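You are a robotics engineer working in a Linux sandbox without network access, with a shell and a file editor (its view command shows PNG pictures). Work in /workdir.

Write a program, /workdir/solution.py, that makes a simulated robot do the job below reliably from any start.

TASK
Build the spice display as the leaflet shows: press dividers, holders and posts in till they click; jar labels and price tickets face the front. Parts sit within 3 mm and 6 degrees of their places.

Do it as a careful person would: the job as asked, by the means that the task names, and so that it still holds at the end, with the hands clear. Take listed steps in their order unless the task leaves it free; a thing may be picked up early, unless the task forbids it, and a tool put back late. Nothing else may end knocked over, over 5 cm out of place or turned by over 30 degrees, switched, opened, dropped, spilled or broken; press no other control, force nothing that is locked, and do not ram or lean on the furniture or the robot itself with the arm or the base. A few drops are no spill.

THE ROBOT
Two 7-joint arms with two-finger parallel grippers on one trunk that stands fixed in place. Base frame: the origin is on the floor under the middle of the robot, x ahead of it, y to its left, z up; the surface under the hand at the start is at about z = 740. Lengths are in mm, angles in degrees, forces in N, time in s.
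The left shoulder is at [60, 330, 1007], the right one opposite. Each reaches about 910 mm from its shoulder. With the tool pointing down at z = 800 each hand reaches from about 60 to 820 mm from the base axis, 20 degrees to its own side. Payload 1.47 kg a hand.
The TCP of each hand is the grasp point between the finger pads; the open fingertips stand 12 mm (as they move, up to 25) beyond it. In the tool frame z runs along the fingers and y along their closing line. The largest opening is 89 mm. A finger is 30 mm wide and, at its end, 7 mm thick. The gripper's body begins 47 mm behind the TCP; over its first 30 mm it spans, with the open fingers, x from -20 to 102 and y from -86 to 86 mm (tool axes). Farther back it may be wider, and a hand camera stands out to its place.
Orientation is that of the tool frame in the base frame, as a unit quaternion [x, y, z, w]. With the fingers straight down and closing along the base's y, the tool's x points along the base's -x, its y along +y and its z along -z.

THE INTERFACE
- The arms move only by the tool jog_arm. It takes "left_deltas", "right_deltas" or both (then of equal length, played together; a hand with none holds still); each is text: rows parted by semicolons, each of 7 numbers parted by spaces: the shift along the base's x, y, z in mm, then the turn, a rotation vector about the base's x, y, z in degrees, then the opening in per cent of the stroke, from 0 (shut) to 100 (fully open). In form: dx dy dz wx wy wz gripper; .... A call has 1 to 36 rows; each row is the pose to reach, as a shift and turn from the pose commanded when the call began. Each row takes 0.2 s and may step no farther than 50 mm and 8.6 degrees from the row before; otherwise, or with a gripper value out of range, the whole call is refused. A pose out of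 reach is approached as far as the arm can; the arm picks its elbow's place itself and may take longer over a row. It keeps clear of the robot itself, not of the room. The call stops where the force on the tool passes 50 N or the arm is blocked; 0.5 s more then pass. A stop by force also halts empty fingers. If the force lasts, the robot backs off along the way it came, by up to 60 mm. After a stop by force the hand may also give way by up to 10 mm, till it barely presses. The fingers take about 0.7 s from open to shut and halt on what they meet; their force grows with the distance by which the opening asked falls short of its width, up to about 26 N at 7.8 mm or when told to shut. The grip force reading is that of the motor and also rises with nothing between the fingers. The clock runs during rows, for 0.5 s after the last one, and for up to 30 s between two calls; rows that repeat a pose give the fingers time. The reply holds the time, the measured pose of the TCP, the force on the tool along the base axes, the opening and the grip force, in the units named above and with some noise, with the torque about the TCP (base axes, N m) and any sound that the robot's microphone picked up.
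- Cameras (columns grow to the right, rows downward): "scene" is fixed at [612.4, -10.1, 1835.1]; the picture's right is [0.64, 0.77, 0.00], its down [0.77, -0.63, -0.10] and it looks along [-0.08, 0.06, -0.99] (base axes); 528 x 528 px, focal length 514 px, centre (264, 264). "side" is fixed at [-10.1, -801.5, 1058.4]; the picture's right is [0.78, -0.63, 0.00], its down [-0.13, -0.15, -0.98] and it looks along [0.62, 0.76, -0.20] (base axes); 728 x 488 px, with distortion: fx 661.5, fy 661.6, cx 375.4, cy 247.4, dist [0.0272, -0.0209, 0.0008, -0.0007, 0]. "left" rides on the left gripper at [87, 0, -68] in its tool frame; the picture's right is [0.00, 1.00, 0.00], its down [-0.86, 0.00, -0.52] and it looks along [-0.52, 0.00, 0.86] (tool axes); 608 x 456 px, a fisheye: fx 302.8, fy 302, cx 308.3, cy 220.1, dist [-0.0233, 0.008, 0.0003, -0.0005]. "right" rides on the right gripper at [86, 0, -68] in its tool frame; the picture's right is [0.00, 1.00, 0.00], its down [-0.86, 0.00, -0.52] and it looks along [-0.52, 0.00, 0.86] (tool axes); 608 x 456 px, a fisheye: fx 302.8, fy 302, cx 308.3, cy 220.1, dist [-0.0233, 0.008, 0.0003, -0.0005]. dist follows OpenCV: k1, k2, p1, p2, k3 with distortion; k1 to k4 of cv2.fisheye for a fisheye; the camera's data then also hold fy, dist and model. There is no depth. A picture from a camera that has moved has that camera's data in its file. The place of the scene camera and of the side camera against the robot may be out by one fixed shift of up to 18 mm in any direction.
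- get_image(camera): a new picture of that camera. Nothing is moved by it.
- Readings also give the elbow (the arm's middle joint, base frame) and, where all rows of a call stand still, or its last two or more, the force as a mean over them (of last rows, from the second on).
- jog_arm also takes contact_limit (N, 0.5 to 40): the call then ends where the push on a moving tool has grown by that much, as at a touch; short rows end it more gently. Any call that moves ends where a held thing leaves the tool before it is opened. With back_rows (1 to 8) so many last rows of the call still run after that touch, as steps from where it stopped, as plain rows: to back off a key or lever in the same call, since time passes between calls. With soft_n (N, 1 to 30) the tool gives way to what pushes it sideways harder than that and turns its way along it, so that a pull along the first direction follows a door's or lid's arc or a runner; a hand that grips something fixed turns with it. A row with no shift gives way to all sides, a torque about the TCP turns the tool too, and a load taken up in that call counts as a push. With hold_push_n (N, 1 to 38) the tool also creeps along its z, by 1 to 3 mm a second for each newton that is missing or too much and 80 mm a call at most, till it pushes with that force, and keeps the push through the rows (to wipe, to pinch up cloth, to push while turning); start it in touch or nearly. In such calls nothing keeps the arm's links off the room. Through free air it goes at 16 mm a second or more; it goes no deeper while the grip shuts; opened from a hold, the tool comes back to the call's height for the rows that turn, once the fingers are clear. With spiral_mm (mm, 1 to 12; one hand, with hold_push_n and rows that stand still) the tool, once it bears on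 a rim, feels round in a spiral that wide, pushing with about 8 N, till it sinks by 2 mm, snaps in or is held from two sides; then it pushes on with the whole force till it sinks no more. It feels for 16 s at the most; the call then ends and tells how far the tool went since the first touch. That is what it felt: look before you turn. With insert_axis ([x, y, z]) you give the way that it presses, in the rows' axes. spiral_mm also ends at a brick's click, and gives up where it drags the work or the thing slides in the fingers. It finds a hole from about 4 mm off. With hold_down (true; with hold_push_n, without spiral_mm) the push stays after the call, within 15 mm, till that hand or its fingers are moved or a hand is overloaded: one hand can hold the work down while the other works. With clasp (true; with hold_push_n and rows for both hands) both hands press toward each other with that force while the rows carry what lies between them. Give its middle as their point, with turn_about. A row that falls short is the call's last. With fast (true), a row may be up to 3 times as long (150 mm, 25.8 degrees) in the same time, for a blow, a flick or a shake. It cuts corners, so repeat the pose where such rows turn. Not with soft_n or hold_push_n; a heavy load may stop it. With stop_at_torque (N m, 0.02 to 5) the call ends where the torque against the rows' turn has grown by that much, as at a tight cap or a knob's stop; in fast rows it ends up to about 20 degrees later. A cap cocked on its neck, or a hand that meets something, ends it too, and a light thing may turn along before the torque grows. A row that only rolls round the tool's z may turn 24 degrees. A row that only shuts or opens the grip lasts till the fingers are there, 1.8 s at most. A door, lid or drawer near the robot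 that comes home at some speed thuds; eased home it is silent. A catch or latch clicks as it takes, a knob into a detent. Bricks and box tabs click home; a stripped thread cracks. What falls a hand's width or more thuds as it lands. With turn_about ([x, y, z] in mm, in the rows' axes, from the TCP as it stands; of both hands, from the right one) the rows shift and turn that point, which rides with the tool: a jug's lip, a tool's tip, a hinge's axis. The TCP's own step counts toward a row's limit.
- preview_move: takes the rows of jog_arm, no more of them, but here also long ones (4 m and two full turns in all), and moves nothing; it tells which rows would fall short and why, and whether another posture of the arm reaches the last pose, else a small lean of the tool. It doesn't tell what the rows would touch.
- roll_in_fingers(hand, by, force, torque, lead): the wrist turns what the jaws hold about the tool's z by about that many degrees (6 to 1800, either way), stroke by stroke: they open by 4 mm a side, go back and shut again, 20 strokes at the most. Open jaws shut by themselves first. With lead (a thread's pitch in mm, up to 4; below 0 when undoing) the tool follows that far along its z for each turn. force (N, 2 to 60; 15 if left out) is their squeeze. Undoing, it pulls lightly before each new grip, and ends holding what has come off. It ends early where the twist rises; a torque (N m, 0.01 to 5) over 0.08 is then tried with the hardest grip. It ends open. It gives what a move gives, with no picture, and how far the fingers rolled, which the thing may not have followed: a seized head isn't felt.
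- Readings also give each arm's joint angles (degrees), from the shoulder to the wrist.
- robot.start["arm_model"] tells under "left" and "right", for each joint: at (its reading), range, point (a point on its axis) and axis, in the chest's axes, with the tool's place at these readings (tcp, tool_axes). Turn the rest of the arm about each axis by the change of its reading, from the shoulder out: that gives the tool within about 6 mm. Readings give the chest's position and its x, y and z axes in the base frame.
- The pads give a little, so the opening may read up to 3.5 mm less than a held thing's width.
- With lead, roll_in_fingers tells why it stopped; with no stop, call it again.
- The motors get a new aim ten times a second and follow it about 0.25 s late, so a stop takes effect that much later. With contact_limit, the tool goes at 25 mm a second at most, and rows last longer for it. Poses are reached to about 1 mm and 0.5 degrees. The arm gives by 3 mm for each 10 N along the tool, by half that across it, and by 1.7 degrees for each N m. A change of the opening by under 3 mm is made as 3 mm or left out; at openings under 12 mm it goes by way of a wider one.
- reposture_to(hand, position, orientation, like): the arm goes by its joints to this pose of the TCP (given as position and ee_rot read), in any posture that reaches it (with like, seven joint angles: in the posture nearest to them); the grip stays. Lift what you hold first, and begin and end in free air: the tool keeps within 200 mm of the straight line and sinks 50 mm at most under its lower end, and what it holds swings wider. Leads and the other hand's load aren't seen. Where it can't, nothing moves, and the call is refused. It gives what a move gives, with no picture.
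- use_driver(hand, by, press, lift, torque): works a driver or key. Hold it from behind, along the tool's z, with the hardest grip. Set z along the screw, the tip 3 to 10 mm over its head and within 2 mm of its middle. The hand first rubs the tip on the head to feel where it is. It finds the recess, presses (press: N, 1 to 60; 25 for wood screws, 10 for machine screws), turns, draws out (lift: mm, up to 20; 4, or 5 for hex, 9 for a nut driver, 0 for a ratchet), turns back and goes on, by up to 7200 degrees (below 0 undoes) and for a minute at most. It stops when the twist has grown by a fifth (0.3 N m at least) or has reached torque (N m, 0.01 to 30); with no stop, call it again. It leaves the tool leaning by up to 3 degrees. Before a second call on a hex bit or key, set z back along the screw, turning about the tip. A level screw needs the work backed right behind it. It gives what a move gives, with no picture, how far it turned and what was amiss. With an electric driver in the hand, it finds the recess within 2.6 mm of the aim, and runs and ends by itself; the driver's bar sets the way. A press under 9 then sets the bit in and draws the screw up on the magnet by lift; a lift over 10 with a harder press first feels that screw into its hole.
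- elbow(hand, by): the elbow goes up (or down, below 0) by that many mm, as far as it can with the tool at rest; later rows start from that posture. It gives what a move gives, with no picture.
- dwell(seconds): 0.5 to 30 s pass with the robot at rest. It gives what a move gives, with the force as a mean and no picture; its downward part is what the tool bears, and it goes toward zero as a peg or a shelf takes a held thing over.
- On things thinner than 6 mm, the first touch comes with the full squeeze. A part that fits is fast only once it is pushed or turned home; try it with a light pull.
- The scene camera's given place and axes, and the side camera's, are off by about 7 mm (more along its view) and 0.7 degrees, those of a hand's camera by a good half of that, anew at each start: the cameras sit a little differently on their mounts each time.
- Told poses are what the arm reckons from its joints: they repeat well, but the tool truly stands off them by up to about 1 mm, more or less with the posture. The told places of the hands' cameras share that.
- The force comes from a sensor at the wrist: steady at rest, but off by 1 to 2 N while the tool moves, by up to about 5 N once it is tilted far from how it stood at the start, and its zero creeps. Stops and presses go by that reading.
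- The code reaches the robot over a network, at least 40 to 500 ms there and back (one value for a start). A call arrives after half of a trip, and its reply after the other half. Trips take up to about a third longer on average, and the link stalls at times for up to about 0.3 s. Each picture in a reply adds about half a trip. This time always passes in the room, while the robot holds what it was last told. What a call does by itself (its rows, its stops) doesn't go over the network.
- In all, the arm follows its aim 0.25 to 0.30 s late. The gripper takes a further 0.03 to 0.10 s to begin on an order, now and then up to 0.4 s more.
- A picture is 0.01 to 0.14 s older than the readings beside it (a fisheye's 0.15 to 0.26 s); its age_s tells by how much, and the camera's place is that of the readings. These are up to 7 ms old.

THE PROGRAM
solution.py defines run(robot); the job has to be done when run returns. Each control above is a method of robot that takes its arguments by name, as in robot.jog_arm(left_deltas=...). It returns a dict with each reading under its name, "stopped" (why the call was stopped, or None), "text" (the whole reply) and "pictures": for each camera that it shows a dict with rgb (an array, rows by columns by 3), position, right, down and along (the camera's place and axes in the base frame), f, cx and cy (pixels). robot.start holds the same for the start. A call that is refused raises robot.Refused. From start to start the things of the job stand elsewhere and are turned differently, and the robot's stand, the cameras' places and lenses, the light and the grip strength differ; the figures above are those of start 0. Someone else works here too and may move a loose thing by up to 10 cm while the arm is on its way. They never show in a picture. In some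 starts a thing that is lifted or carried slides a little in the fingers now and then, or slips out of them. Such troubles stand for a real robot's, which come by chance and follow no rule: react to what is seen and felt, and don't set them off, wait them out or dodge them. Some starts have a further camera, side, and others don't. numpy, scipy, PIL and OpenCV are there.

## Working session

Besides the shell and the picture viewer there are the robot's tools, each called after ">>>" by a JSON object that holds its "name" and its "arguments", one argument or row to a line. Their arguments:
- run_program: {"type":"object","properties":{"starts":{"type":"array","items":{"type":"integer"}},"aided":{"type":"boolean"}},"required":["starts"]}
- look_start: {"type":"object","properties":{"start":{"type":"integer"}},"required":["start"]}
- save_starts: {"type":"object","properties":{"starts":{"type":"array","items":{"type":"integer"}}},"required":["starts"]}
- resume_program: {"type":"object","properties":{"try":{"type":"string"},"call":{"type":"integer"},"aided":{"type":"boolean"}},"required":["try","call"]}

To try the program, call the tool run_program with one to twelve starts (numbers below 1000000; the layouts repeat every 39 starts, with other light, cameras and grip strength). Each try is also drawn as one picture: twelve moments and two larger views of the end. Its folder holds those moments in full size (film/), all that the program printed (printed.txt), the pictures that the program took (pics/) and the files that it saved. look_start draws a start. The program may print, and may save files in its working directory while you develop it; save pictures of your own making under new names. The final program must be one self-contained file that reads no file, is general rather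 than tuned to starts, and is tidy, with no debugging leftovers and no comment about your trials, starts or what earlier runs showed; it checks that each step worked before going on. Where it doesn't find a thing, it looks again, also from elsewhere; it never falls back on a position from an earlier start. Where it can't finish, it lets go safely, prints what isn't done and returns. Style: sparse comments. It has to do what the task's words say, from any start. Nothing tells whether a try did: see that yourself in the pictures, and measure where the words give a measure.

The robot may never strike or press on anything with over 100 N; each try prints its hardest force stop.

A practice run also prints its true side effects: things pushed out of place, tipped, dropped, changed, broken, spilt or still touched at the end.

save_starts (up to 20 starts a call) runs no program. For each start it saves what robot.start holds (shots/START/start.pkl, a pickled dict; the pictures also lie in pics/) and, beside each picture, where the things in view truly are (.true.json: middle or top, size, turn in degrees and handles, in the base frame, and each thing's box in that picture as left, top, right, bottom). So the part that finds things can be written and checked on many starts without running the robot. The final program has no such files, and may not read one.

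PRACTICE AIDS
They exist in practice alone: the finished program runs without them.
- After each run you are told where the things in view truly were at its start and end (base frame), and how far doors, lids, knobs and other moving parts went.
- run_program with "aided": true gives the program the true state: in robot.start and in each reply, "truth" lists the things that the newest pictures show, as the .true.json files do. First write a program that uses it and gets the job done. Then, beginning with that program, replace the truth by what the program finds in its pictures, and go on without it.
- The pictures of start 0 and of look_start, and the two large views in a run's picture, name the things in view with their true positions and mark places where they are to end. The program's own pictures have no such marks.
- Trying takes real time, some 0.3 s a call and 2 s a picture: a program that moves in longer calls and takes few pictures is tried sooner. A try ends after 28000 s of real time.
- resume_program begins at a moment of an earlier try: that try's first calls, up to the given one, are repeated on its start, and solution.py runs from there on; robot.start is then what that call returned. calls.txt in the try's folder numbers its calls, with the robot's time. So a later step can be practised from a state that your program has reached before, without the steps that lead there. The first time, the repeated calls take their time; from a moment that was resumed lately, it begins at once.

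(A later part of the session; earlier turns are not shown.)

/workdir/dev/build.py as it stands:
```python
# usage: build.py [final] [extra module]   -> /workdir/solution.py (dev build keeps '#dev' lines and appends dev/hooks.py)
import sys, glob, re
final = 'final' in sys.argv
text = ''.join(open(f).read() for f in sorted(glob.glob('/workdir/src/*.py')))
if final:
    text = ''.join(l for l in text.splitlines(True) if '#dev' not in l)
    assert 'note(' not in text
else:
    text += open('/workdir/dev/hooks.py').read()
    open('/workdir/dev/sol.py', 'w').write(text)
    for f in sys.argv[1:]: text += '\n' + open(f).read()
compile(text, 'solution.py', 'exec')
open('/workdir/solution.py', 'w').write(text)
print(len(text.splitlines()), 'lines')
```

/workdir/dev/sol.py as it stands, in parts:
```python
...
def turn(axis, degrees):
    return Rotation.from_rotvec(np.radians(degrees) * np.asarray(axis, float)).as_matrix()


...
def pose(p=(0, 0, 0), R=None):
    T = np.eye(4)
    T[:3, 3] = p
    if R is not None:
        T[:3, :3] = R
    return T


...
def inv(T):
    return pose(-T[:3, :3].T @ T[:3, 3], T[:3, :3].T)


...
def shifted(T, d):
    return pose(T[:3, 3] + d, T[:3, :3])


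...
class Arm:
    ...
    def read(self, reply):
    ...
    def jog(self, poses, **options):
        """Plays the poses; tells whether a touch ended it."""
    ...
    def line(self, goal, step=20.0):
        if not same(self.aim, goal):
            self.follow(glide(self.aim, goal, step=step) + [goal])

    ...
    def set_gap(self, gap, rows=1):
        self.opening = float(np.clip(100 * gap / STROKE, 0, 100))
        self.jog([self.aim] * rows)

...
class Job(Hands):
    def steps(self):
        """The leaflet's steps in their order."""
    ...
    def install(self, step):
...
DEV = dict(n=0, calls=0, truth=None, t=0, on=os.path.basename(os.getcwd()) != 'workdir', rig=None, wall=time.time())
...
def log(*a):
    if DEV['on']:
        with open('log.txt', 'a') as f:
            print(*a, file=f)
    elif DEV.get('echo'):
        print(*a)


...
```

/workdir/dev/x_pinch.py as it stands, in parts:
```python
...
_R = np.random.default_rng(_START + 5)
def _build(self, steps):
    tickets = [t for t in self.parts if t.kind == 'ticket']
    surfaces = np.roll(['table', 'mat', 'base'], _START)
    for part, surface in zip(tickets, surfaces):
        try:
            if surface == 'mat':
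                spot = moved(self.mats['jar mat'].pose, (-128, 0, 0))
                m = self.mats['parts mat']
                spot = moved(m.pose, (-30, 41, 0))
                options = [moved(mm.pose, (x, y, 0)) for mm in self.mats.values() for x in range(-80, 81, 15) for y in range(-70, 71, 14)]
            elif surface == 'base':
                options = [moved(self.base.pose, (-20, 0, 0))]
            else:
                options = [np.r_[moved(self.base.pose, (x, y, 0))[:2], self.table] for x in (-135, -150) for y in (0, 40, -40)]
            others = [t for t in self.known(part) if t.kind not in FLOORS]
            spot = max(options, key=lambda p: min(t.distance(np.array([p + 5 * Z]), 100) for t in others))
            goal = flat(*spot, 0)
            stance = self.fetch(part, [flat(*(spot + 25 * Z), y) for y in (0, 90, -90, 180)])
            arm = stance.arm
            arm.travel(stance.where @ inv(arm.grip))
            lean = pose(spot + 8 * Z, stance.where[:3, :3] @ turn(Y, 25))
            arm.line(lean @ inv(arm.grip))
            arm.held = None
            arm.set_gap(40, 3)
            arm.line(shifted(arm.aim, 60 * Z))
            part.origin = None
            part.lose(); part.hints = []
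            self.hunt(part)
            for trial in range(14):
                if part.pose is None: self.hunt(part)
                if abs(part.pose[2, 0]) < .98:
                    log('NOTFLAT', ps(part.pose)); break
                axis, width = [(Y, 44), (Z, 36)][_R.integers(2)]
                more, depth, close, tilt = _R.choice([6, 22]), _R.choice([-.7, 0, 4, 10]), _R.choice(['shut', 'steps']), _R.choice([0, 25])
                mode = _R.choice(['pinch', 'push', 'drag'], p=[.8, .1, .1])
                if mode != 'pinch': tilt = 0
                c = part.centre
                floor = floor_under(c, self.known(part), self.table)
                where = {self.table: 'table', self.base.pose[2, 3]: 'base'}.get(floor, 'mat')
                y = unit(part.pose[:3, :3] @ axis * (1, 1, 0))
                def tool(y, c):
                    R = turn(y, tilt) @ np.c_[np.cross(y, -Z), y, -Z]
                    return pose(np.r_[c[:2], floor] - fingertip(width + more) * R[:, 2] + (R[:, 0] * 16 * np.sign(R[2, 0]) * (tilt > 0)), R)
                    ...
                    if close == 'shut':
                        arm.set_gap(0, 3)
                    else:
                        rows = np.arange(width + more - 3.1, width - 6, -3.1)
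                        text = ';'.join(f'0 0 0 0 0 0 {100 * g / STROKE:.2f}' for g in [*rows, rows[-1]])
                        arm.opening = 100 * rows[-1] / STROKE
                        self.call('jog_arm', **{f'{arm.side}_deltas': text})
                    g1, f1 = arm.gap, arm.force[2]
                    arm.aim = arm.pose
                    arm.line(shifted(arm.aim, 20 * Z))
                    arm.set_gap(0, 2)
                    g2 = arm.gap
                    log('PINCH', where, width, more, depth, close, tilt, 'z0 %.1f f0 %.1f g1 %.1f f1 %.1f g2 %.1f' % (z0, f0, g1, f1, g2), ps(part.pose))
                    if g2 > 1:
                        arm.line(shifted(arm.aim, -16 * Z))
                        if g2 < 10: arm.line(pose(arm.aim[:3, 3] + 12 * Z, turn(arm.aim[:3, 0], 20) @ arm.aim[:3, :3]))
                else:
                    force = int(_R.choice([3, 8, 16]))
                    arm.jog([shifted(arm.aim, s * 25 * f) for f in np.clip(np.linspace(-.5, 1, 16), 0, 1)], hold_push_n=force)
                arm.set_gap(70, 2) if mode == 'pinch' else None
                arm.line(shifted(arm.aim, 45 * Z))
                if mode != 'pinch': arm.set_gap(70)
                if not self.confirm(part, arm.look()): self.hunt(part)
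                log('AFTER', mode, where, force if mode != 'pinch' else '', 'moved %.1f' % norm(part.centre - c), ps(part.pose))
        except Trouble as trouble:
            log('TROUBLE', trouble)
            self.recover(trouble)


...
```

>>> {"name": "run_program", "arguments": {
  "starts": [0,1,2,4,5,6]
}}

```text
start 0: the program ran to its end; ended at 347 s after 120 calls; force stops 1, the hardest at 50 N; side effects: ticket red is still touched; picture: runs/017_start0/film.png
truly, at the start (base frame, mm): header sign middle [614.0, -290.0, 779.0], turned -90.0 degrees; red price ticket middle [448.0, 230.0, 770.0], turned -90.0 degrees; chilli flake jar middle [648.0, 310.0, 794.0], turned -76.0 degrees; chilli flake jar middle [548.0, 390.0, 794.0], turned -112.0 degrees; yellow price ticket middle [448.0, 390.0, 770.0], turned -90.0 degrees; five spice jar middle [648.0, 230.0, 794.0], turned -82.0 degrees; five spice jar middle [548.0, 310.0, 794.0], turned -65.0 degrees; green price ticket middle [448.0, 310.0, 770.0], turned -90.0 degrees; green pepper jar middle [648.0, 390.0, 794.0], turned -100.0 degrees; green pepper jar middle [548.0, 230.0, 794.0], turned -107.0 degrees; lane divider middle [468.0, -212.0, 768.0], turned -90.0 degrees; lane divider middle [468.0, -264.0, 768.0], turned -90.0 degrees; lane divider middle [468.0, -316.0, 768.0], turned -90.0 degrees; lane divider middle [468.0, -368.0, 768.0], turned -90.0 degrees; ticket holder middle [563.0, -208.0, 758.0], turned -90.0 degrees; ticket holder middle [563.0, -290.0, 758.0], turned -90.0 degrees
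truly, at the end (base frame, mm): header sign middle [614.0, -290.0, 779.0], turned -90.0 degrees; red price ticket middle [498.0, 400.0, 994.0], turned -90.0 degrees; chilli flake jar middle [648.0, 310.0, 794.0], turned -76.0 degrees; chilli flake jar middle [548.0, 390.0, 794.0], turned -112.0 degrees; yellow price ticket middle [448.0, 390.0, 770.0], turned -90.0 degrees; five spice jar middle [648.0, 230.0, 794.0], turned -82.0 degrees; five spice jar middle [548.0, 310.0, 794.0], turned -65.0 degrees; green price ticket middle [448.0, 310.0, 770.0], turned -90.0 degrees; green pepper jar middle [648.0, 390.0, 794.0], turned -100.0 degrees; green pepper jar middle [548.0, 230.0, 794.0], turned -107.0 degrees; lane divider middle [468.0, -212.0, 768.0], turned -90.0 degrees; lane divider middle [468.0, -264.0, 768.0], turned -90.0 degrees; lane divider middle [468.0, -316.0, 768.0], turned -90.0 degrees; lane divider middle [468.0, -368.0, 768.0], turned -90.0 degrees; ticket holder middle [563.0, -208.0, 758.0], turned -90.0 degrees; ticket holder middle [563.0, -290.0, 758.0], turned -90.0 degrees
The display is built.

start 1: the program ran to its end; ended at 519 s after 211 calls; force stops 0; side effects: none; picture: runs/017_start1/film.png
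truly, at the start (base frame, mm): header sign middle [664.0, -240.0, 779.0], turned -90.0 degrees; red price ticket middle [498.0, 280.0, 770.0], turned -90.0 degrees; chilli flake jar middle [698.0, 360.0, 794.0], turned -76.0 degrees; chilli flake jar middle [598.0, 440.0, 794.0], turned -112.0 degrees; yellow price ticket middle [498.0, 440.0, 770.0], turned -90.0 degrees; five spice jar middle [698.0, 280.0, 794.0], turned -82.0 degrees; five spice jar middle [598.0, 360.0, 794.0], turned -65.0 degrees; green price ticket middle [498.0, 360.0, 770.0], turned -90.0 degrees; green pepper jar middle [698.0, 440.0, 794.0], turned -100.0 degrees; green pepper jar middle [598.0, 280.0, 794.0], turned -107.0 degrees; lane divider middle [518.0, -162.0, 768.0], turned -90.0 degrees; lane divider middle [518.0, -214.0, 768.0], turned -90.0 degrees; lane divider middle [518.0, -266.0, 768.0], turned -90.0 degrees; lane divider middle [518.0, -318.0, 768.0], turned -90.0 degrees; ticket holder middle [613.0, -158.0, 758.0], turned -90.0 degrees; ticket holder middle [689.0, -385.0, 746.0], turned -18.0 degrees
truly, at the end (base frame, mm): header sign middle [664.0, -240.0, 779.0], turned -90.0 degrees; red price ticket middle [616.0, 61.0, 759.0], turned -90.0 degrees; chilli flake jar middle [698.0, 360.0, 794.0], turned -76.0 degrees; chilli flake jar middle [598.0, 440.0, 794.0], turned -112.0 degrees; yellow price ticket middle [492.0, 54.0, 741.0], turned 179.0 degrees; five spice jar middle [698.0, 280.0, 794.0], turned -82.0 degrees; five spice jar middle [598.0, 360.0, 794.0], turned -65.0 degrees; green price ticket middle [541.0, 300.0, 753.0], turned -91.0 degrees; green pepper jar middle [698.0, 440.0, 794.0], turned -100.0 degrees; green pepper jar middle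 [598.0, 280.0, 794.0], turned -107.0 degrees; lane divider middle [518.0, -162.0, 768.0], turned -90.0 degrees; lane divider middle [518.0, -214.0, 768.0], turned -90.0 degrees; lane divider middle [518.0, -266.0, 768.0], turned -90.0 degrees; lane divider middle [518.0, -318.0, 768.0], turned -90.0 degrees; ticket holder middle [613.0, -158.0, 758.0], turned -90.0 degrees; ticket holder middle [689.0, -385.0, 746.0], turned -18.0 degrees
The display is built.

start 2: the program ran to its end; ended at 411 s after 173 calls; force stops 0; side effects: none; picture: runs/017_start2/film.png
truly, at the start (base frame, mm): header sign middle [694.0, -336.0, 779.0], turned 90.0 degrees; red price ticket middle [539.0, 179.0, 770.0], turned -88.0 degrees; chilli flake jar middle [736.0, 265.0, 794.0], turned -74.0 degrees; chilli flake jar middle [634.0, 342.0, 794.0], turned -110.0 degrees; yellow price ticket middle [534.0, 339.0, 770.0], turned -88.0 degrees; five spice jar middle [739.0, 185.0, 794.0], turned -80.0 degrees; five spice jar middle [636.0, 262.0, 794.0], turned -63.0 degrees; green price ticket middle [536.0, 259.0, 770.0], turned -88.0 degrees; green pepper jar middle [734.0, 344.0, 794.0], turned -98.0 degrees; green pepper jar middle [639.0, 182.0, 794.0], turned -105.0 degrees; lane divider middle [568.0, -262.0, 768.0], turned -90.0 degrees; lane divider middle [568.0, -314.0, 768.0], turned -90.0 degrees; lane divider middle [568.0, -366.0, 768.0], turned -90.0 degrees; lane divider middle [568.0, -418.0, 768.0], turned -90.0 degrees; ticket holder middle [703.0, -196.0, 746.0], turned 15.0 degrees; ticket holder middle [663.0, -340.0, 758.0], turned -90.0 degrees
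truly, at the end (base frame, mm): header sign middle [694.0, -336.0, 779.0], turned 90.0 degrees; red price ticket middle [590.0, 188.0, 753.0], turned -90.0 degrees; chilli flake jar middle [736.0, 265.0, 794.0], turned -74.0 degrees; chilli flake jar middle [634.0, 342.0, 794.0], turned -110.0 degrees; yellow price ticket middle [649.0, -274.0, 753.0], turned -89.0 degrees; five spice jar middle [739.0, 185.0, 794.0], turned -80.0 degrees; five spice jar middle [637.0, 262.0, 794.0], turned -63.0 degrees; green price ticket middle [548.0, -43.0, 741.0], turned -91.0 degrees; green pepper jar middle [734.0, 344.0, 794.0], turned -98.0 degrees; green pepper jar middle [640.0, 181.0, 794.0], turned -105.0 degrees; lane divider middle [568.0, -262.0, 768.0], turned -90.0 degrees; lane divider middle [568.0, -314.0, 768.0], turned -90.0 degrees; lane divider middle [568.0, -366.0, 768.0], turned -90.0 degrees; lane divider middle [568.0, -418.0, 768.0], turned -90.0 degrees; ticket holder middle [703.0, -196.0, 746.0], turned 15.0 degrees; ticket holder middle [663.0, -340.0, 758.0], turned -90.0 degrees
The display is built.

start 4: the program ran to its end; ended at 327 s after 109 calls; force stops 0; side effects: none; picture: runs/017_start4/film.png
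truly, at the start (base frame, mm): header sign middle [538.0, -159.0, 779.0], turned -70.0 degrees; red price ticket middle [398.0, 280.0, 770.0], turned -90.0 degrees; chilli flake jar middle [598.0, 360.0, 794.0], turned -76.0 degrees; chilli flake jar middle [498.0, 440.0, 794.0], turned -112.0 degrees; yellow price ticket middle [398.0, 440.0, 770.0], turned -90.0 degrees; five spice jar middle [598.0, 280.0, 794.0], turned -82.0 degrees; five spice jar middle [498.0, 360.0, 794.0], turned -65.0 degrees; green price ticket middle [398.0, 360.0, 770.0], turned -90.0 degrees; green pepper jar middle [598.0, 440.0, 794.0], turned -100.0 degrees; green pepper jar middle [498.0, 280.0, 794.0], turned -107.0 degrees; lane divider middle [404.0, -181.0, 768.0], turned -78.0 degrees; lane divider middle [415.0, -232.0, 768.0], turned -78.0 degrees; lane divider middle [425.0, -282.0, 768.0], turned -78.0 degrees; lane divider middle [436.0, -333.0, 768.0], turned -78.0 degrees; ticket holder middle [496.0, -157.0, 758.0], turned -78.0 degrees; ticket holder middle [513.0, -237.0, 758.0], turned -78.0 degrees
truly, at the end (base frame, mm): header sign middle [538.0, -159.0, 779.0], turned -70.0 degrees; red price ticket middle [430.0, 421.0, 753.0], turned -158.0 degrees; chilli flake jar middle [598.0, 360.0, 794.0], turned -76.0 degrees; chilli flake jar middle [498.0, 440.0, 794.0], turned -112.0 degrees; yellow price ticket middle [398.0, 440.0, 770.0], turned -90.0 degrees; five spice jar middle [598.0, 280.0, 794.0], turned -82.0 degrees; five spice jar middle [498.0, 360.0, 794.0], turned -65.0 degrees; green price ticket middle [398.0, 360.0, 770.0], turned -90.0 degrees; green pepper jar middle [598.0, 440.0, 794.0], turned -100.0 degrees; green pepper jar middle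 [498.0, 280.0, 794.0], turned -107.0 degrees; lane divider middle [404.0, -181.0, 768.0], turned -78.0 degrees; lane divider middle [415.0, -232.0, 768.0], turned -78.0 degrees; lane divider middle [425.0, -282.0, 768.0], turned -78.0 degrees; lane divider middle [436.0, -333.0, 768.0], turned -78.0 degrees; ticket holder middle [496.0, -157.0, 758.0], turned -78.0 degrees; ticket holder middle [513.0, -237.0, 758.0], turned -78.0 degrees
The display is built.

start 5: the program ran to its end; ended at 385 s after 138 calls; force stops 0; side effects: none; picture: runs/017_start5/film.png
truly, at the start (base frame, mm): header sign middle [664.0, -290.0, 779.0], turned -90.0 degrees; red price ticket middle [498.0, 230.0, 770.0], turned -90.0 degrees; chilli flake jar middle [698.0, 310.0, 794.0], turned -76.0 degrees; chilli flake jar middle [598.0, 390.0, 794.0], turned -112.0 degrees; yellow price ticket middle [498.0, 390.0, 770.0], turned -90.0 degrees; five spice jar middle [698.0, 230.0, 794.0], turned -82.0 degrees; five spice jar middle [598.0, 310.0, 794.0], turned -65.0 degrees; green price ticket middle [498.0, 310.0, 770.0], turned -90.0 degrees; green pepper jar middle [698.0, 390.0, 794.0], turned -100.0 degrees; green pepper jar middle [598.0, 230.0, 794.0], turned -107.0 degrees; lane divider middle [518.0, -212.0, 768.0], turned -90.0 degrees; lane divider middle [518.0, -264.0, 768.0], turned -90.0 degrees; lane divider middle [518.0, -316.0, 768.0], turned -90.0 degrees; lane divider middle [518.0, -368.0, 768.0], turned -90.0 degrees; ticket holder middle [613.0, -208.0, 758.0], turned -90.0 degrees; ticket holder middle [613.0, -290.0, 758.0], turned -90.0 degrees
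truly, at the end (base frame, mm): header sign middle [664.0, -290.0, 779.0], turned -90.0 degrees; red price ticket middle [551.0, 240.0, 753.0], turned -90.0 degrees; chilli flake jar middle [698.0, 310.0, 794.0], turned -76.0 degrees; chilli flake jar middle [598.0, 390.0, 794.0], turned -112.0 degrees; yellow price ticket middle [598.0, -3.0, 759.0], turned 179.0 degrees; five spice jar middle [698.0, 230.0, 794.0], turned -82.0 degrees; five spice jar middle [598.0, 310.0, 794.0], turned -65.0 degrees; green price ticket middle [486.0, 30.0, 741.0], turned -90.0 degrees; green pepper jar middle [698.0, 390.0, 794.0], turned -100.0 degrees; green pepper jar middle [600.0, 230.0, 794.0], turned -107.0 degrees; lane divider middle [518.0, -212.0, 768.0], turned -90.0 degrees; lane divider middle [518.0, -264.0, 768.0], turned -90.0 degrees; lane divider middle [518.0, -316.0, 768.0], turned -90.0 degrees; lane divider middle [518.0, -368.0, 768.0], turned -90.0 degrees; ticket holder middle [613.0, -208.0, 758.0], turned -90.0 degrees; ticket holder middle [613.0, -290.0, 758.0], turned -90.0 degrees
The display is built.

start 6: the program ran to its end; ended at 422 s after 192 calls; force stops 0; side effects: none; picture: runs/017_start6/film.png
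truly, at the start (base frame, mm): header sign middle [614.0, -140.0, 779.0], turned -90.0 degrees; red price ticket middle [448.0, 380.0, 770.0], turned -90.0 degrees; chilli flake jar middle [648.0, 460.0, 794.0], turned -76.0 degrees; chilli flake jar middle [548.0, 540.0, 794.0], turned -112.0 degrees; yellow price ticket middle [448.0, 540.0, 770.0], turned -90.0 degrees; five spice jar middle [648.0, 380.0, 794.0], turned -82.0 degrees; five spice jar middle [548.0, 460.0, 794.0], turned -65.0 degrees; green price ticket middle [448.0, 460.0, 770.0], turned -90.0 degrees; green pepper jar middle [648.0, 540.0, 794.0], turned -100.0 degrees; green pepper jar middle [548.0, 380.0, 794.0], turned -107.0 degrees; lane divider middle [468.0, -62.0, 768.0], turned -90.0 degrees; lane divider middle [468.0, -114.0, 768.0], turned -90.0 degrees; lane divider middle [468.0, -166.0, 768.0], turned -90.0 degrees; lane divider middle [468.0, -218.0, 768.0], turned -90.0 degrees; ticket holder middle [563.0, -58.0, 758.0], turned -90.0 degrees; ticket holder middle [563.0, -140.0, 758.0], turned -90.0 degrees
truly, at the end (base frame, mm): header sign middle [614.0, -140.0, 779.0], turned -90.0 degrees; red price ticket middle [446.0, 380.0, 770.0], turned -90.0 degrees; chilli flake jar middle [648.0, 460.0, 794.0], turned -76.0 degrees; chilli flake jar middle [548.0, 540.0, 794.0], turned -112.0 degrees; yellow price ticket middle [466.0, 393.0, 759.0], turned -90.0 degrees; five spice jar middle [648.0, 380.0, 794.0], turned -82.0 degrees; five spice jar middle [548.0, 460.0, 794.0], turned -65.0 degrees; green price ticket middle [550.0, 152.0, 759.0], turned 179.0 degrees; green pepper jar middle [648.0, 540.0, 794.0], turned -100.0 degrees; green pepper jar middle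 [550.0, 380.0, 794.0], turned -107.0 degrees; lane divider middle [468.0, -62.0, 768.0], turned -90.0 degrees; lane divider middle [468.0, -114.0, 768.0], turned -90.0 degrees; lane divider middle [468.0, -166.0, 768.0], turned -90.0 degrees; lane divider middle [468.0, -218.0, 768.0], turned -90.0 degrees; ticket holder middle [563.0, -58.0, 758.0], turned -90.0 degrees; ticket holder middle [563.0, -140.0, 758.0], turned -90.0 degrees
The display is built.
```

```bash
cd /workdir; for d in runs/017_*; do echo == $d; grep -E '^(PINCH|AFTER|TROUBLE|NOWAY|NOTFLAT)' $d/log.txt | cut -c1-130 | uniq -c | cut -c5-; done
```

```text
== runs/017_start0
  2 NOWAY
  1 PINCH table 44 6 -0.7 shut 0 z0 1.0 f0 -0.1 g1 43.9 f1 0.0 g2 43.9 (430.6 10.3 741.4 y-0.5 t90.2)
  1 AFTER pinch table  moved 0.2 (430.6 10.4 741.7 y-0.6 t90.5)
  1 NOWAY
  1 PINCH table 44 22 10.0 steps 0 z0 0.8 f0 20.4 g1 43.9 f1 26.4 g2 43.9 (430.6 10.4 741.8 y-0.6 t90.7)
  1 TROUBLE stopped in row 3 (left hand): the force on the tool passed its limit at 50 N (the readings are from after the stop); the c
  1 TROUBLE the fingers did not close on the yellow ticket (43.9 mm)
  1 TROUBLE the fingers did not close on the green ticket (43.9 mm)
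== runs/017_start1
  1 TROUBLE the left arm fell short
  1 PINCH table 44 22 4.0 shut 25 z0 1.5 f0 8.3 g1 44.0 f1 15.2 g2 44.0 (468.6 63.6 740.5 y-92.0 t90.0)
  1 AFTER pinch table  moved 4.3 (468.4 67.9 740.6 y-91.6 t89.9)
  1 PINCH table 44 6 10.0 shut 25 z0 1.5 f0 18.2 g1 44.0 f1 23.0 g2 44.0 (468.3 67.5 740.8 y-91.6 t89.9)
  1 AFTER pinch table  moved 0.2 (468.3 67.6 740.9 y-91.6 t89.8)
  1 PINCH table 36 6 4.0 steps 0 z0 2.0 f0 7.9 g1 33.2 f1 2.5 g2 0.0 (468.3 67.7 741.1 y-91.6 t89.8)
  1 AFTER pinch table  moved 9.5 (467.0 71.8 732.8 y-90.8 t90.7)
  1 AFTER drag table 8 moved 29.7 (495.7 70.0 739.5 y-91.0 t86.8)
  1 TROUBLE stopped in row 4 (left hand): the held thing left the tool; the commanded pose is now the measured one
  2 NOWAY
  1 PINCH mat 44 22 -0.7 shut 0 z0 2.2 f0 0.3 g1 44.0 f1 7.6 g2 44.0 (525.1 320.3 749.2 y0.4 t84.9)
  1 AFTER pinch mat  moved 0.3 (525.2 320.6 749.4 y-0.1 t84.8)
  1 NOWAY
  1 PINCH mat 44 6 10.0 steps 0 z0 2.0 f0 19.9 g1 44.0 f1 22.6 g2 44.0 (525.2 320.7 749.6 y-0.3 t84.8)
  1 AFTER pinch mat  moved 0.2 (525.1 320.8 749.8 y-0.5 t84.8)
  1 AFTER push mat 8 moved 19.6 (522.8 301.5 750.6 y-1.3 t90.7)
  8 NOWAY
== runs/017_start2
  2 TROUBLE the left arm fell short
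  1 NOWAY
  1 PINCH table 36 6 0.0 shut 25 z0 5.2 f0 0.2 g1 0.0 f1 -0.5 g2 0.0 (530.5 -40.2 741.9 y-0.2 t90.0)
  1 AFTER pinch table  moved 0.2 (530.5 -40.2 742.1 y-0.1 t90.0)
  1 PINCH table 44 22 -0.7 steps 0 z0 0.2 f0 -0.7 g1 43.9 f1 4.9 g2 43.9 (530.7 -40.1 742.2 y-0.2 t90.2)
  1 AFTER pinch table  moved 0.1 (530.6 -40.2 742.3 y-0.2 t90.3)
  1 PINCH table 44 6 0.0 steps 0 z0 0.3 f0 0.0 g1 43.9 f1 2.5 g2 43.9 (530.1 -40.8 742.5 y-0.0 t90.4)
  1 AFTER pinch table  moved 0.3 (530.0 -41.1 742.6 y0.1 t90.6)
  1 PINCH table 44 22 4.0 steps 25 z0 -0.5 f0 4.2 g1 56.8 f1 1.1 g2 43.9 (529.0 -41.0 742.5 y-0.6 t90.6)
  1 AFTER pinch table  moved 0.1 (529.0 -41.0 742.6 y-0.8 t90.6)
  1 NOWAY
  1 TROUBLE stopped in row 4 (left hand): the held thing left the tool; the commanded pose is now the measured one
== runs/017_start4
  1 TROUBLE the left arm fell short
  1 TROUBLE the fingers did not close on the yellow ticket (43.9 mm)
  1 TROUBLE the fingers did not close on the green ticket (43.9 mm)
== runs/017_start5
  1 TROUBLE the left arm fell short
  1 PINCH base 36 22 0.0 shut 25 z0 0.2 f0 1.3 g1 36.0 f1 5.7 g2 36.0 (598.7 10.9 759.6 y-90.5 t90.0)
  1 AFTER pinch base  moved 0.2 (598.6 10.8 759.7 y-90.7 t90.0)
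  1 TROUBLE stopped in row 4 (left hand): the held thing left the tool; the commanded pose is now the measured one
  1 TROUBLE the left arm fell short
== runs/017_start6
  1 TROUBLE the red ticket slipped out of the fingers
  1 TROUBLE the left arm fell short
  1 PINCH base 44 6 10.0 shut 25 z0 1.1 f0 15.4 g1 43.9 f1 19.9 g2 43.9 (548.8 162.7 758.3 y-91.6 t89.8)
  1 AFTER pinch base  moved 0.3 (549.0 162.9 758.3 y-91.5 t89.8)
  1 PINCH base 36 6 -0.7 shut 25 z0 1.5 f0 -0.7 g1 35.5 f1 -0.7 g2 35.5 (549.4 163.4 758.5 y-90.9 t89.8)
  1 AFTER pinch base  moved 0.5 (549.6 163.7 758.7 y-90.9 t89.8)
  1 PINCH base 36 6 10.0 steps 25 z0 1.4 f0 10.5 g1 36.0 f1 12.9 g2 36.0 (550.0 163.8 758.9 y-91.3 t89.8)
  1 AFTER pinch base  moved 0.2 (550.1 163.9 759.1 y-91.4 t89.8)
  1 PINCH base 36 6 4.0 shut 25 z0 1.4 f0 5.0 g1 36.0 f1 6.1 g2 36.0 (549.4 164.8 759.2 y-90.8 t89.9)
  1 AFTER pinch base  moved 0.3 (549.2 164.9 759.3 y-90.8 t89.9)
  1 PINCH base 36 6 0.0 steps 0 z0 2.0 f0 0.5 g1 32.9 f1 3.5 g2 0.0 (549.1 165.0 759.3 y-90.6 t89.9)
  1 AFTER pinch base  moved 5.4 (548.9 170.2 758.4 y-92.9 t90.0)
  1 AFTER drag base 3 moved 16.1 (550.6 186.2 758.4 y-92.3 t90.0)
  1 PINCH base 44 6 4.0 steps 0 z0 1.7 f0 5.2 g1 43.9 f1 6.3 g2 43.9 (550.7 185.4 758.3 y-92.3 t90.1)
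  1 AFTER pinch base  moved 0.4 (550.8 185.1 758.6 y-92.4 t90.2)
  1 TROUBLE the right arm fell short
```

```bash
cd /workdir && for s in 1 4 5 6; do echo == $s; grep -E -B4 '^TROUBLE.*(fell short|slipped)' runs/017_start$s/log.txt | grep -v '^fit\|^sight' | cut -c1-200 | head -12; done
```

```text
== 1
  #63 t204 jog l (597.9 61.2 832.8 y90 t0) F[0.5 0.3 0. ] g2.0 q[7, 36, 24, 93, -17, 55, -53]   
  #64 t206 jog l (618.8 60.6 811.2 y90 t25) F[ 0.4  0.5 -0.2] g2.0 q[17, 75, 22, 24, -11, 105, -63]   
  #65 t208 jog l (619.3 60.7 811.5 y90 t25) F[ 0.4  0.4 -0.1] g40.0 q[17, 75, 22, 23, -11, 105, -63]   
  #66 t209 jog l (617.2 61.1 840.3 y90 t25) F[0.4 0.6 0.1] g40.0 q[18, 74, 22, 21, -10, 109, -63]   left hand out of reach, approached as far as the arm can: row 3 (row 3: the arm is stretched; short 
TROUBLE the left arm fell short
== 4
  #88 t283 jog l (516.5 61.2 777.6 y-179 t0) F[0.4 0.7 0.3] g66.0 q[19, 28, 12, 114, -9, 39, 37] 2.5 row 10 (left hand): touch 
  #89 t284 jog l (517.2 58.9 777.3 y-179 t0) F[-3.4  1.  15.9] g66.0 q[19, 28, 12, 114, -9, 39, 38]   
  #90 t286 jog l (519.1 57.7 781.9 y-179 t0) F[-3.8  1.2 22.3] g43.9 q[19, 28, 12, 113, -9, 40, 37]   
  #91 t288 jog l (515.6 61.4 787.5 y-179 t0) F[0.2 0.4 0.3] g43.9 q[19, 26, 12, 114, -8, 40, 37]   
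TROUBLE the left arm fell short
== 5
  #56 t175 jog l (497.6 230.0 803.0 y90 t0) F[ 0.1 -0.1 -0.3] g2.0 q[11, 12, 2, 133, -1, 36, -76]   
  #57 t177 jog l (498.3 229.9 817.4 y90 t0) F[ 0.  -0.3 -0.2] g2.0 q[11, 10, 2, 132, 0, 38, -77] 25  
  #58 t180 jog l (518.8 240.0 827.9 y90 t0) F[-0.3 -0.4 -0.2] g2.0 q[10, 12, 2, 128, 0, 41, -79]   
  #59 t182 jog l (546.0 240.1 822.8 y90 t21) F[-8.2  1.6 27.6] g2.0 q[7, 31, 2, 98, 2, 73, -82]   
TROUBLE the left arm fell short
--
  #133 t370 jog l (485.8 -24.4 773.9 y180 t0) F[-0.2 -0.3 -0.1] g0.0 q[24, 32, 18, 108, -15, 42, 49]   
  #134 t373 jog l (486.0 -24.6 764.5 y180 t0) F[-0.3 -0.2  0.2] g0.0 q[24, 34, 17, 108, -15, 41, 50] 2.5 row 12 (left hand): touch 
  #135 t377 jog l (487.9 -9.9 764.6 y180 t1) F[-1.2 -9.5 15.9] g0.0 q[22, 32, 18, 111, -14, 38, 48] 16  
  #136 t379 jog l (485.5 0.6 796.7 y180 t0) F[ 0.  -0.4 -0.1] g0.0 q[21, 27, 18, 112, -13, 43, 46]   
TROUBLE the left arm fell short
== 6
  #52 t152 jog l (448.9 380.9 841.7 y90 t0) F[ 0.   0.  -0.3] g27.6 q[-4, -3, -4, 143, -1, 40, -97]   
  #53 t155 jog l (447.9 381.1 802.1 y90 t0) F[-0.2  0.2  0. ] g27.6 q[-4, 3, -4, 145, 0, 32, -97] 7  
  #54 t156 jog l (447.9 381.1 802.1 y90 t0) F[-0.1  0.  -0.1] g1.9 q[-4, 3, -4, 145, 0, 32, -97]   
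  #55 t158 jog l (448.1 380.7 816.3 y90 t0) F[-0.2  0.1 -0.1] g0.0 q[-4, 1, -4, 144, 0, 35, -97] 25 row 4 (left hand): the held thing left the tool 
TROUBLE the red ticket slipped out of the fingers
--
  #64 t178 jog l (448.1 539.9 801.8 y-90 t0) F[ 0.2 -0.3  0.3] g1.9 q[-19, 11, -10, 134, 3, 35, 59]   
  #65 t179 jog l (448.1 539.9 815.3 y-90 t0) F[ 0.   0.3 -0.3] g1.9 q[-19, 9, -10, 134, 2, 37, 60] 25  
  #66 t184 jog l (468.5 390.0 826.9 y-90 t0) F[ 0.2 -0.4  0.2] g1.9 q[-8, 3, 0, 140, 0, 38, 82]   
  #67 t186 jog l (495.8 392.1 822.6 y-90 t21) F[-10.1   1.7  33.6] g1.9 q[-6, 22, 0, 112, -3, 67, 84]   
TROUBLE the left arm fell short
--
```

```bash
cd /workdir && for d in runs/016_*; do grep -E -B3 'did not close on the .*ticket' $d/log.txt | grep -v '^fit\|^sight\|^--' | grep -E 'touch|TROUBLE|limit' | cut -c1-125 | sed "s/^/${d: -2} /"; done | head -30; grep -E '^plan .*ticket.*t(8[5-9]|9[0-5])\.' runs/016_*/log.txt | cut -c9-125
```

```text
29 TROUBLE the fingers did not close on the red ticket (0.0 mm)
29 TROUBLE the fingers did not close on the red ticket (0.0 mm)
38 TROUBLE the fingers did not close on the red ticket (0.0 mm)
38 TROUBLE the fingers did not close on the red ticket (0.0 mm)
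38 TROUBLE the fingers did not close on the red ticket (0.0 mm)
38 TROUBLE the fingers did not close on the red ticket (0.0 mm)
38 TROUBLE the fingers did not close on the red ticket (0.0 mm)
38 TROUBLE the fingers did not close on the yellow ticket (0.0 mm)
38 TROUBLE the fingers did not close on the yellow ticket (0.0 mm)
_start29/log.txt:plan red ticket (440.1 -221.9 754.7 y-81.3 t90.5) 8.19 right (438.2 -207.8 778.2 y-82 t1) 70 left (4
_start29/log.txt:plan red ticket (440.3 -221.7 754.0 y-81.9 t90.0) 8.19 right (438.5 -207.8 777.5 y-82 t0) 70 left (4
_start29/log.txt:plan red ticket (440.4 -221.7 754.4 y-81.9 t90.3) 8.19 right (438.5 -207.7 777.9 y-82 t0) 70 left (4
_start38/log.txt:plan red ticket (457.9 131.9 741.1 y89.7 t90.0) 7.13 left (458.0 149.7 765.5 y180 t0) 62 left (433.2
_start38/log.txt:plan red ticket (459.1 128.4 741.1 y87.8 t90.0) 7.13 left (459.8 146.2 765.4 y178 t0) 62 left (433.2
_start38/log.txt:plan red ticket (459.3 125.0 741.1 y86.4 t90.0) 7.13 left (460.4 142.8 765.5 y176 t0) 62 left (433.2
_start38/log.txt:plan red ticket (458.6 123.6 741.1 y84.7 t90.0) 7.13 left (460.2 141.3 765.5 y175 t0) 62 left (433.2
_start38/log.txt:plan yellow ticket (462.3 122.0 741.1 y83.2 t90.0) 9.13 left (454.5 140.9 765.5 y173 t0) 62 left (42
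_start38/log.txt:plan yellow ticket (435.0 -91.5 753.7 y82.5 t90.0) 8.15 right (433.1 -105.4 777.2 y-97 t0) 70 left (
_start38/log.txt:plan yellow ticket (436.2 -91.2 755.0 y82.3 t89.4) 8.15 right (434.6 -104.9 778.7 y-97 t1) 70 left (
```

```bash
cd /workdir && grep -v '^fit\|^sight' runs/016_start29/log.txt | grep -E -B6 'did not close on the red ticket' | grep '#' | cut -c1-150 | head -7;  grep -v '^fit\|^sight' runs/016_start38/log.txt | grep -E -B7 'did not close on the yellow ticket' | grep '#' | tail -5| cut -c1-150; cat dev/mz.py | head -30
```

```text
  #460 t1335 jog r (438.5 -208.0 804.1 y-82 t1) F[-0.3 -0.7 -0.8] g69.6 q[50, 4, -31, 143, 4, 34, -83]   
  #461 t1337 jog r (438.5 -207.9 777.5 y-82 t1) F[-0.2 -0.7 -0.3] g69.6 q[48, 9, -30, 143, 9, 29, -87] 7  
  #462 t1339 jog r (438.8 -207.6 771.0 y-82 t1) F[-0.3 -0.9 -0.3] g69.6 q[52, 11, -33, 143, 12, 28, -89] 2.5  
  #463 t1342 jog r (441.2 -206.5 777.7 y-82 t0) F[-1.8 -1.8 14.9] g0.0 q[52, 10, -33, 143, 12, 29, -89]   
  #464 t1344 jog r (441.1 -206.7 777.9 y-82 t0) F[-0.4 -0.8 -0.5] g70.1 q[52, 10, -33, 143, 11, 29, -88]   
  #465 t1346 jog r (435.6 -209.2 797.1 y-82 t1) F[-0.2 -0.4 -0.5] g70.1 q[53, 6, -35, 144, 5, 33, -84]   
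  #508 view 125 right eye [ 429. -119.  879.]
  #797 t2365 jog r (433.9 -104.9 778.2 y-97 t1) F[-0.4 -0.3  0.5] g69.8 q[22, 14, 9, 135, -4, 32, -49] 7  
  #798 t2367 jog r (434.8 -104.8 771.5 y-97 t1) F[ 0.1 -0.2  0.4] g69.8 q[22, 15, 9, 135, -4, 31, -49] 2.5  
  #799 t2369 jog r (437.2 -103.4 778.3 y-97 t0) F[-1.6 -1.4 13.5] g0.0 q[22, 14, 9, 135, -4, 32, -48]   
  #800 t2371 jog r (436.8 -103.2 778.3 y-97 t0) F[ 0.  -0.2  0.4] g69.8 q[22, 14, 9, 135, -4, 31, -48]   
  #801 t2372 jog r (432.4 -106.5 797.2 y-97 t1) F[0.  0.1 0.3] g69.8 q[22, 11, 9, 135, -3, 35, -49]   
# mz.py radius run:ids:x,y,z ... -> view/s.png, one row per case
from off import *
r=int(sys.argv[1]); rows=[]
for a in sys.argv[2:]:
    run,ids,c=a.split(':'); c=[float(x) for x in c.split(',')]
    ims=[cv2.resize(draw(v,[],3,(c,r)),(320,256),interpolation=cv2.INTER_AREA) for v in load(run,[int(i) for i in ids.split(',')])]
    rows.append(np.concatenate(ims+[ims[0]*0]*(4-len(ims)),1))
cv2.imwrite('../view/s.png',np.clip(np.concatenate(rows)[...,::-1]*1.35,0,255))
```

```bash
cd /workdir && grep -E 'view [0-9]+ ' runs/016_start38/log.txt | awk '{split($1,a,"#"); if (a[2]>785 && a[2]<815) print}' | head -5;  grep -E 'view [0-9]+ ' runs/016_start29/log.txt | awk '{split($1,a,"#"); if (a[2]>445 && a[2]<475) print}' | head
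```

```text
  #786 view 204 right eye [ 402. -158.  956.]
  #788 view 205 right eye [476. -69. 955.]
  #790 view 206 right eye [ 405. -158.  956.]
  #792 view 207 right eye [474. -66. 955.]
  #795 view 208 right eye [448. -11. 878.]
  #447 view 107 right eye [ 406. -245.  956.]
  #450 view 108 right eye [ 470. -164.  955.]
  #453 view 109 right eye [ 405. -245.  955.]
  #456 view 110 right eye [ 471. -165.  955.]
  #459 view 111 right eye [ 429. -120.  879.]
  #470 view 112 right eye [ 417. -193. 1047.]
  #472 view 113 right eye [351. -72. 999.]
```

```bash
cd /workdir/dev && python3 mz.py 50 016_start29:110,111,112,113:438,-208,754 016_start38:205,206,207,208:433,-105,754
```

```text
[ WARN:0@0.881] global loadsave.cpp:1063 imwrite_ Unsupported depth image for selected encoder is fallbacked to CV_8U.
```

View /workdir/view/s.png

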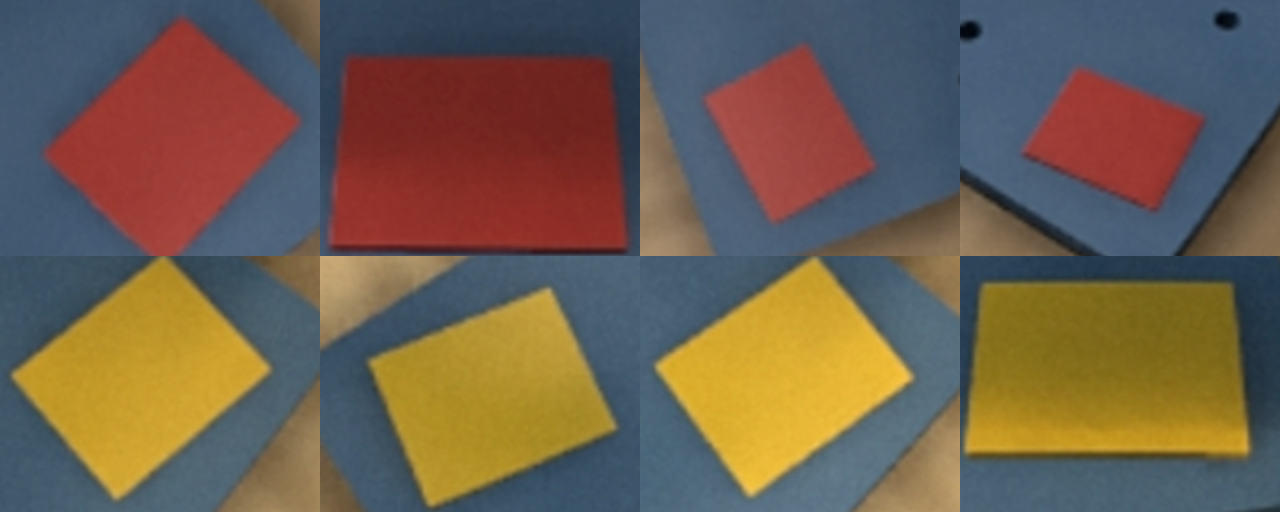

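```bash
cd /workdir && python3 - <<'EOF'
s=open('dev/x_pinch.py').read()
s=s.replace("""    surfaces = np.roll(['table', 'mat', 'base'], _START)
""","""    surfaces = ['mat', 'table']
    for step in steps[:3]:
        self.install(step)
    DEV['until'] = 1e9
""")
s=s.replace("for mm in self.mats.values() for x","for mm in [m] for x")
s=s.replace("""            lean = pose(spot + 8 * Z, stance.where[:3, :3] @ turn(Y, 25))
            arm.line(lean @ inv(arm.grip))
""","""            lean = pose(spot + 8 * Z, stance.where[:3, :3] @ turn(Y, 12))
            arm.line(lean @ inv(arm.grip))
""")
s=s.replace("range(14)","range(22 if surface == 'mat' else 12)")
s=s.replace("axis, width = [(Y, 44), (Z, 36)][_R.integers(2)]","axis, width = Y, 44")
s=s.replace("_R.choice([6, 22]), _R.choice([-.7, 0, 4, 10]), _R.choice(['shut', 'steps']), _R.choice([0, 25])","_R.choice([6, 26]), _R.choice([0, 4]), _R.choice(['shut', 'steps']), _R.choice([0, 20])")
s=s.replace("p=[.8, .1, .1]","p=[1, 0, 0]")
s=s.replace("""                    arm.aim = arm.pose
                    arm.line(shifted(arm.aim, 20 * Z))
                    arm.set_gap(0, 2)
                    g2 = arm.gap
""","""                    arm.aim = arm.pose
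                    arm.jog([shifted(arm.aim, h * Z) for h in (4, 8, 12, 16, 16)], contact_limit=30)
                    arm.opening = 0.
                    arm.jog([arm.aim] * 2, contact_limit=30)
                    g2 = arm.gap
""")
s=s.replace("                        arm.line(shifted(arm.aim, -16 * Z))\n","")
s=s.replace("log('PINCH', where,","log('PINCH', arm.side, where,")
s=s.replace("""            log('TROUBLE', trouble)
""","""            log('TROUBLE', trouble)
            for a in self.arms: a.held = None; a.set_gap(80, 2)
""")
open('dev/x_pinch.py','w').write(s)
EOF
python3 dev/build.py dev/x_pinch.py
```

```text
2410 lines
```

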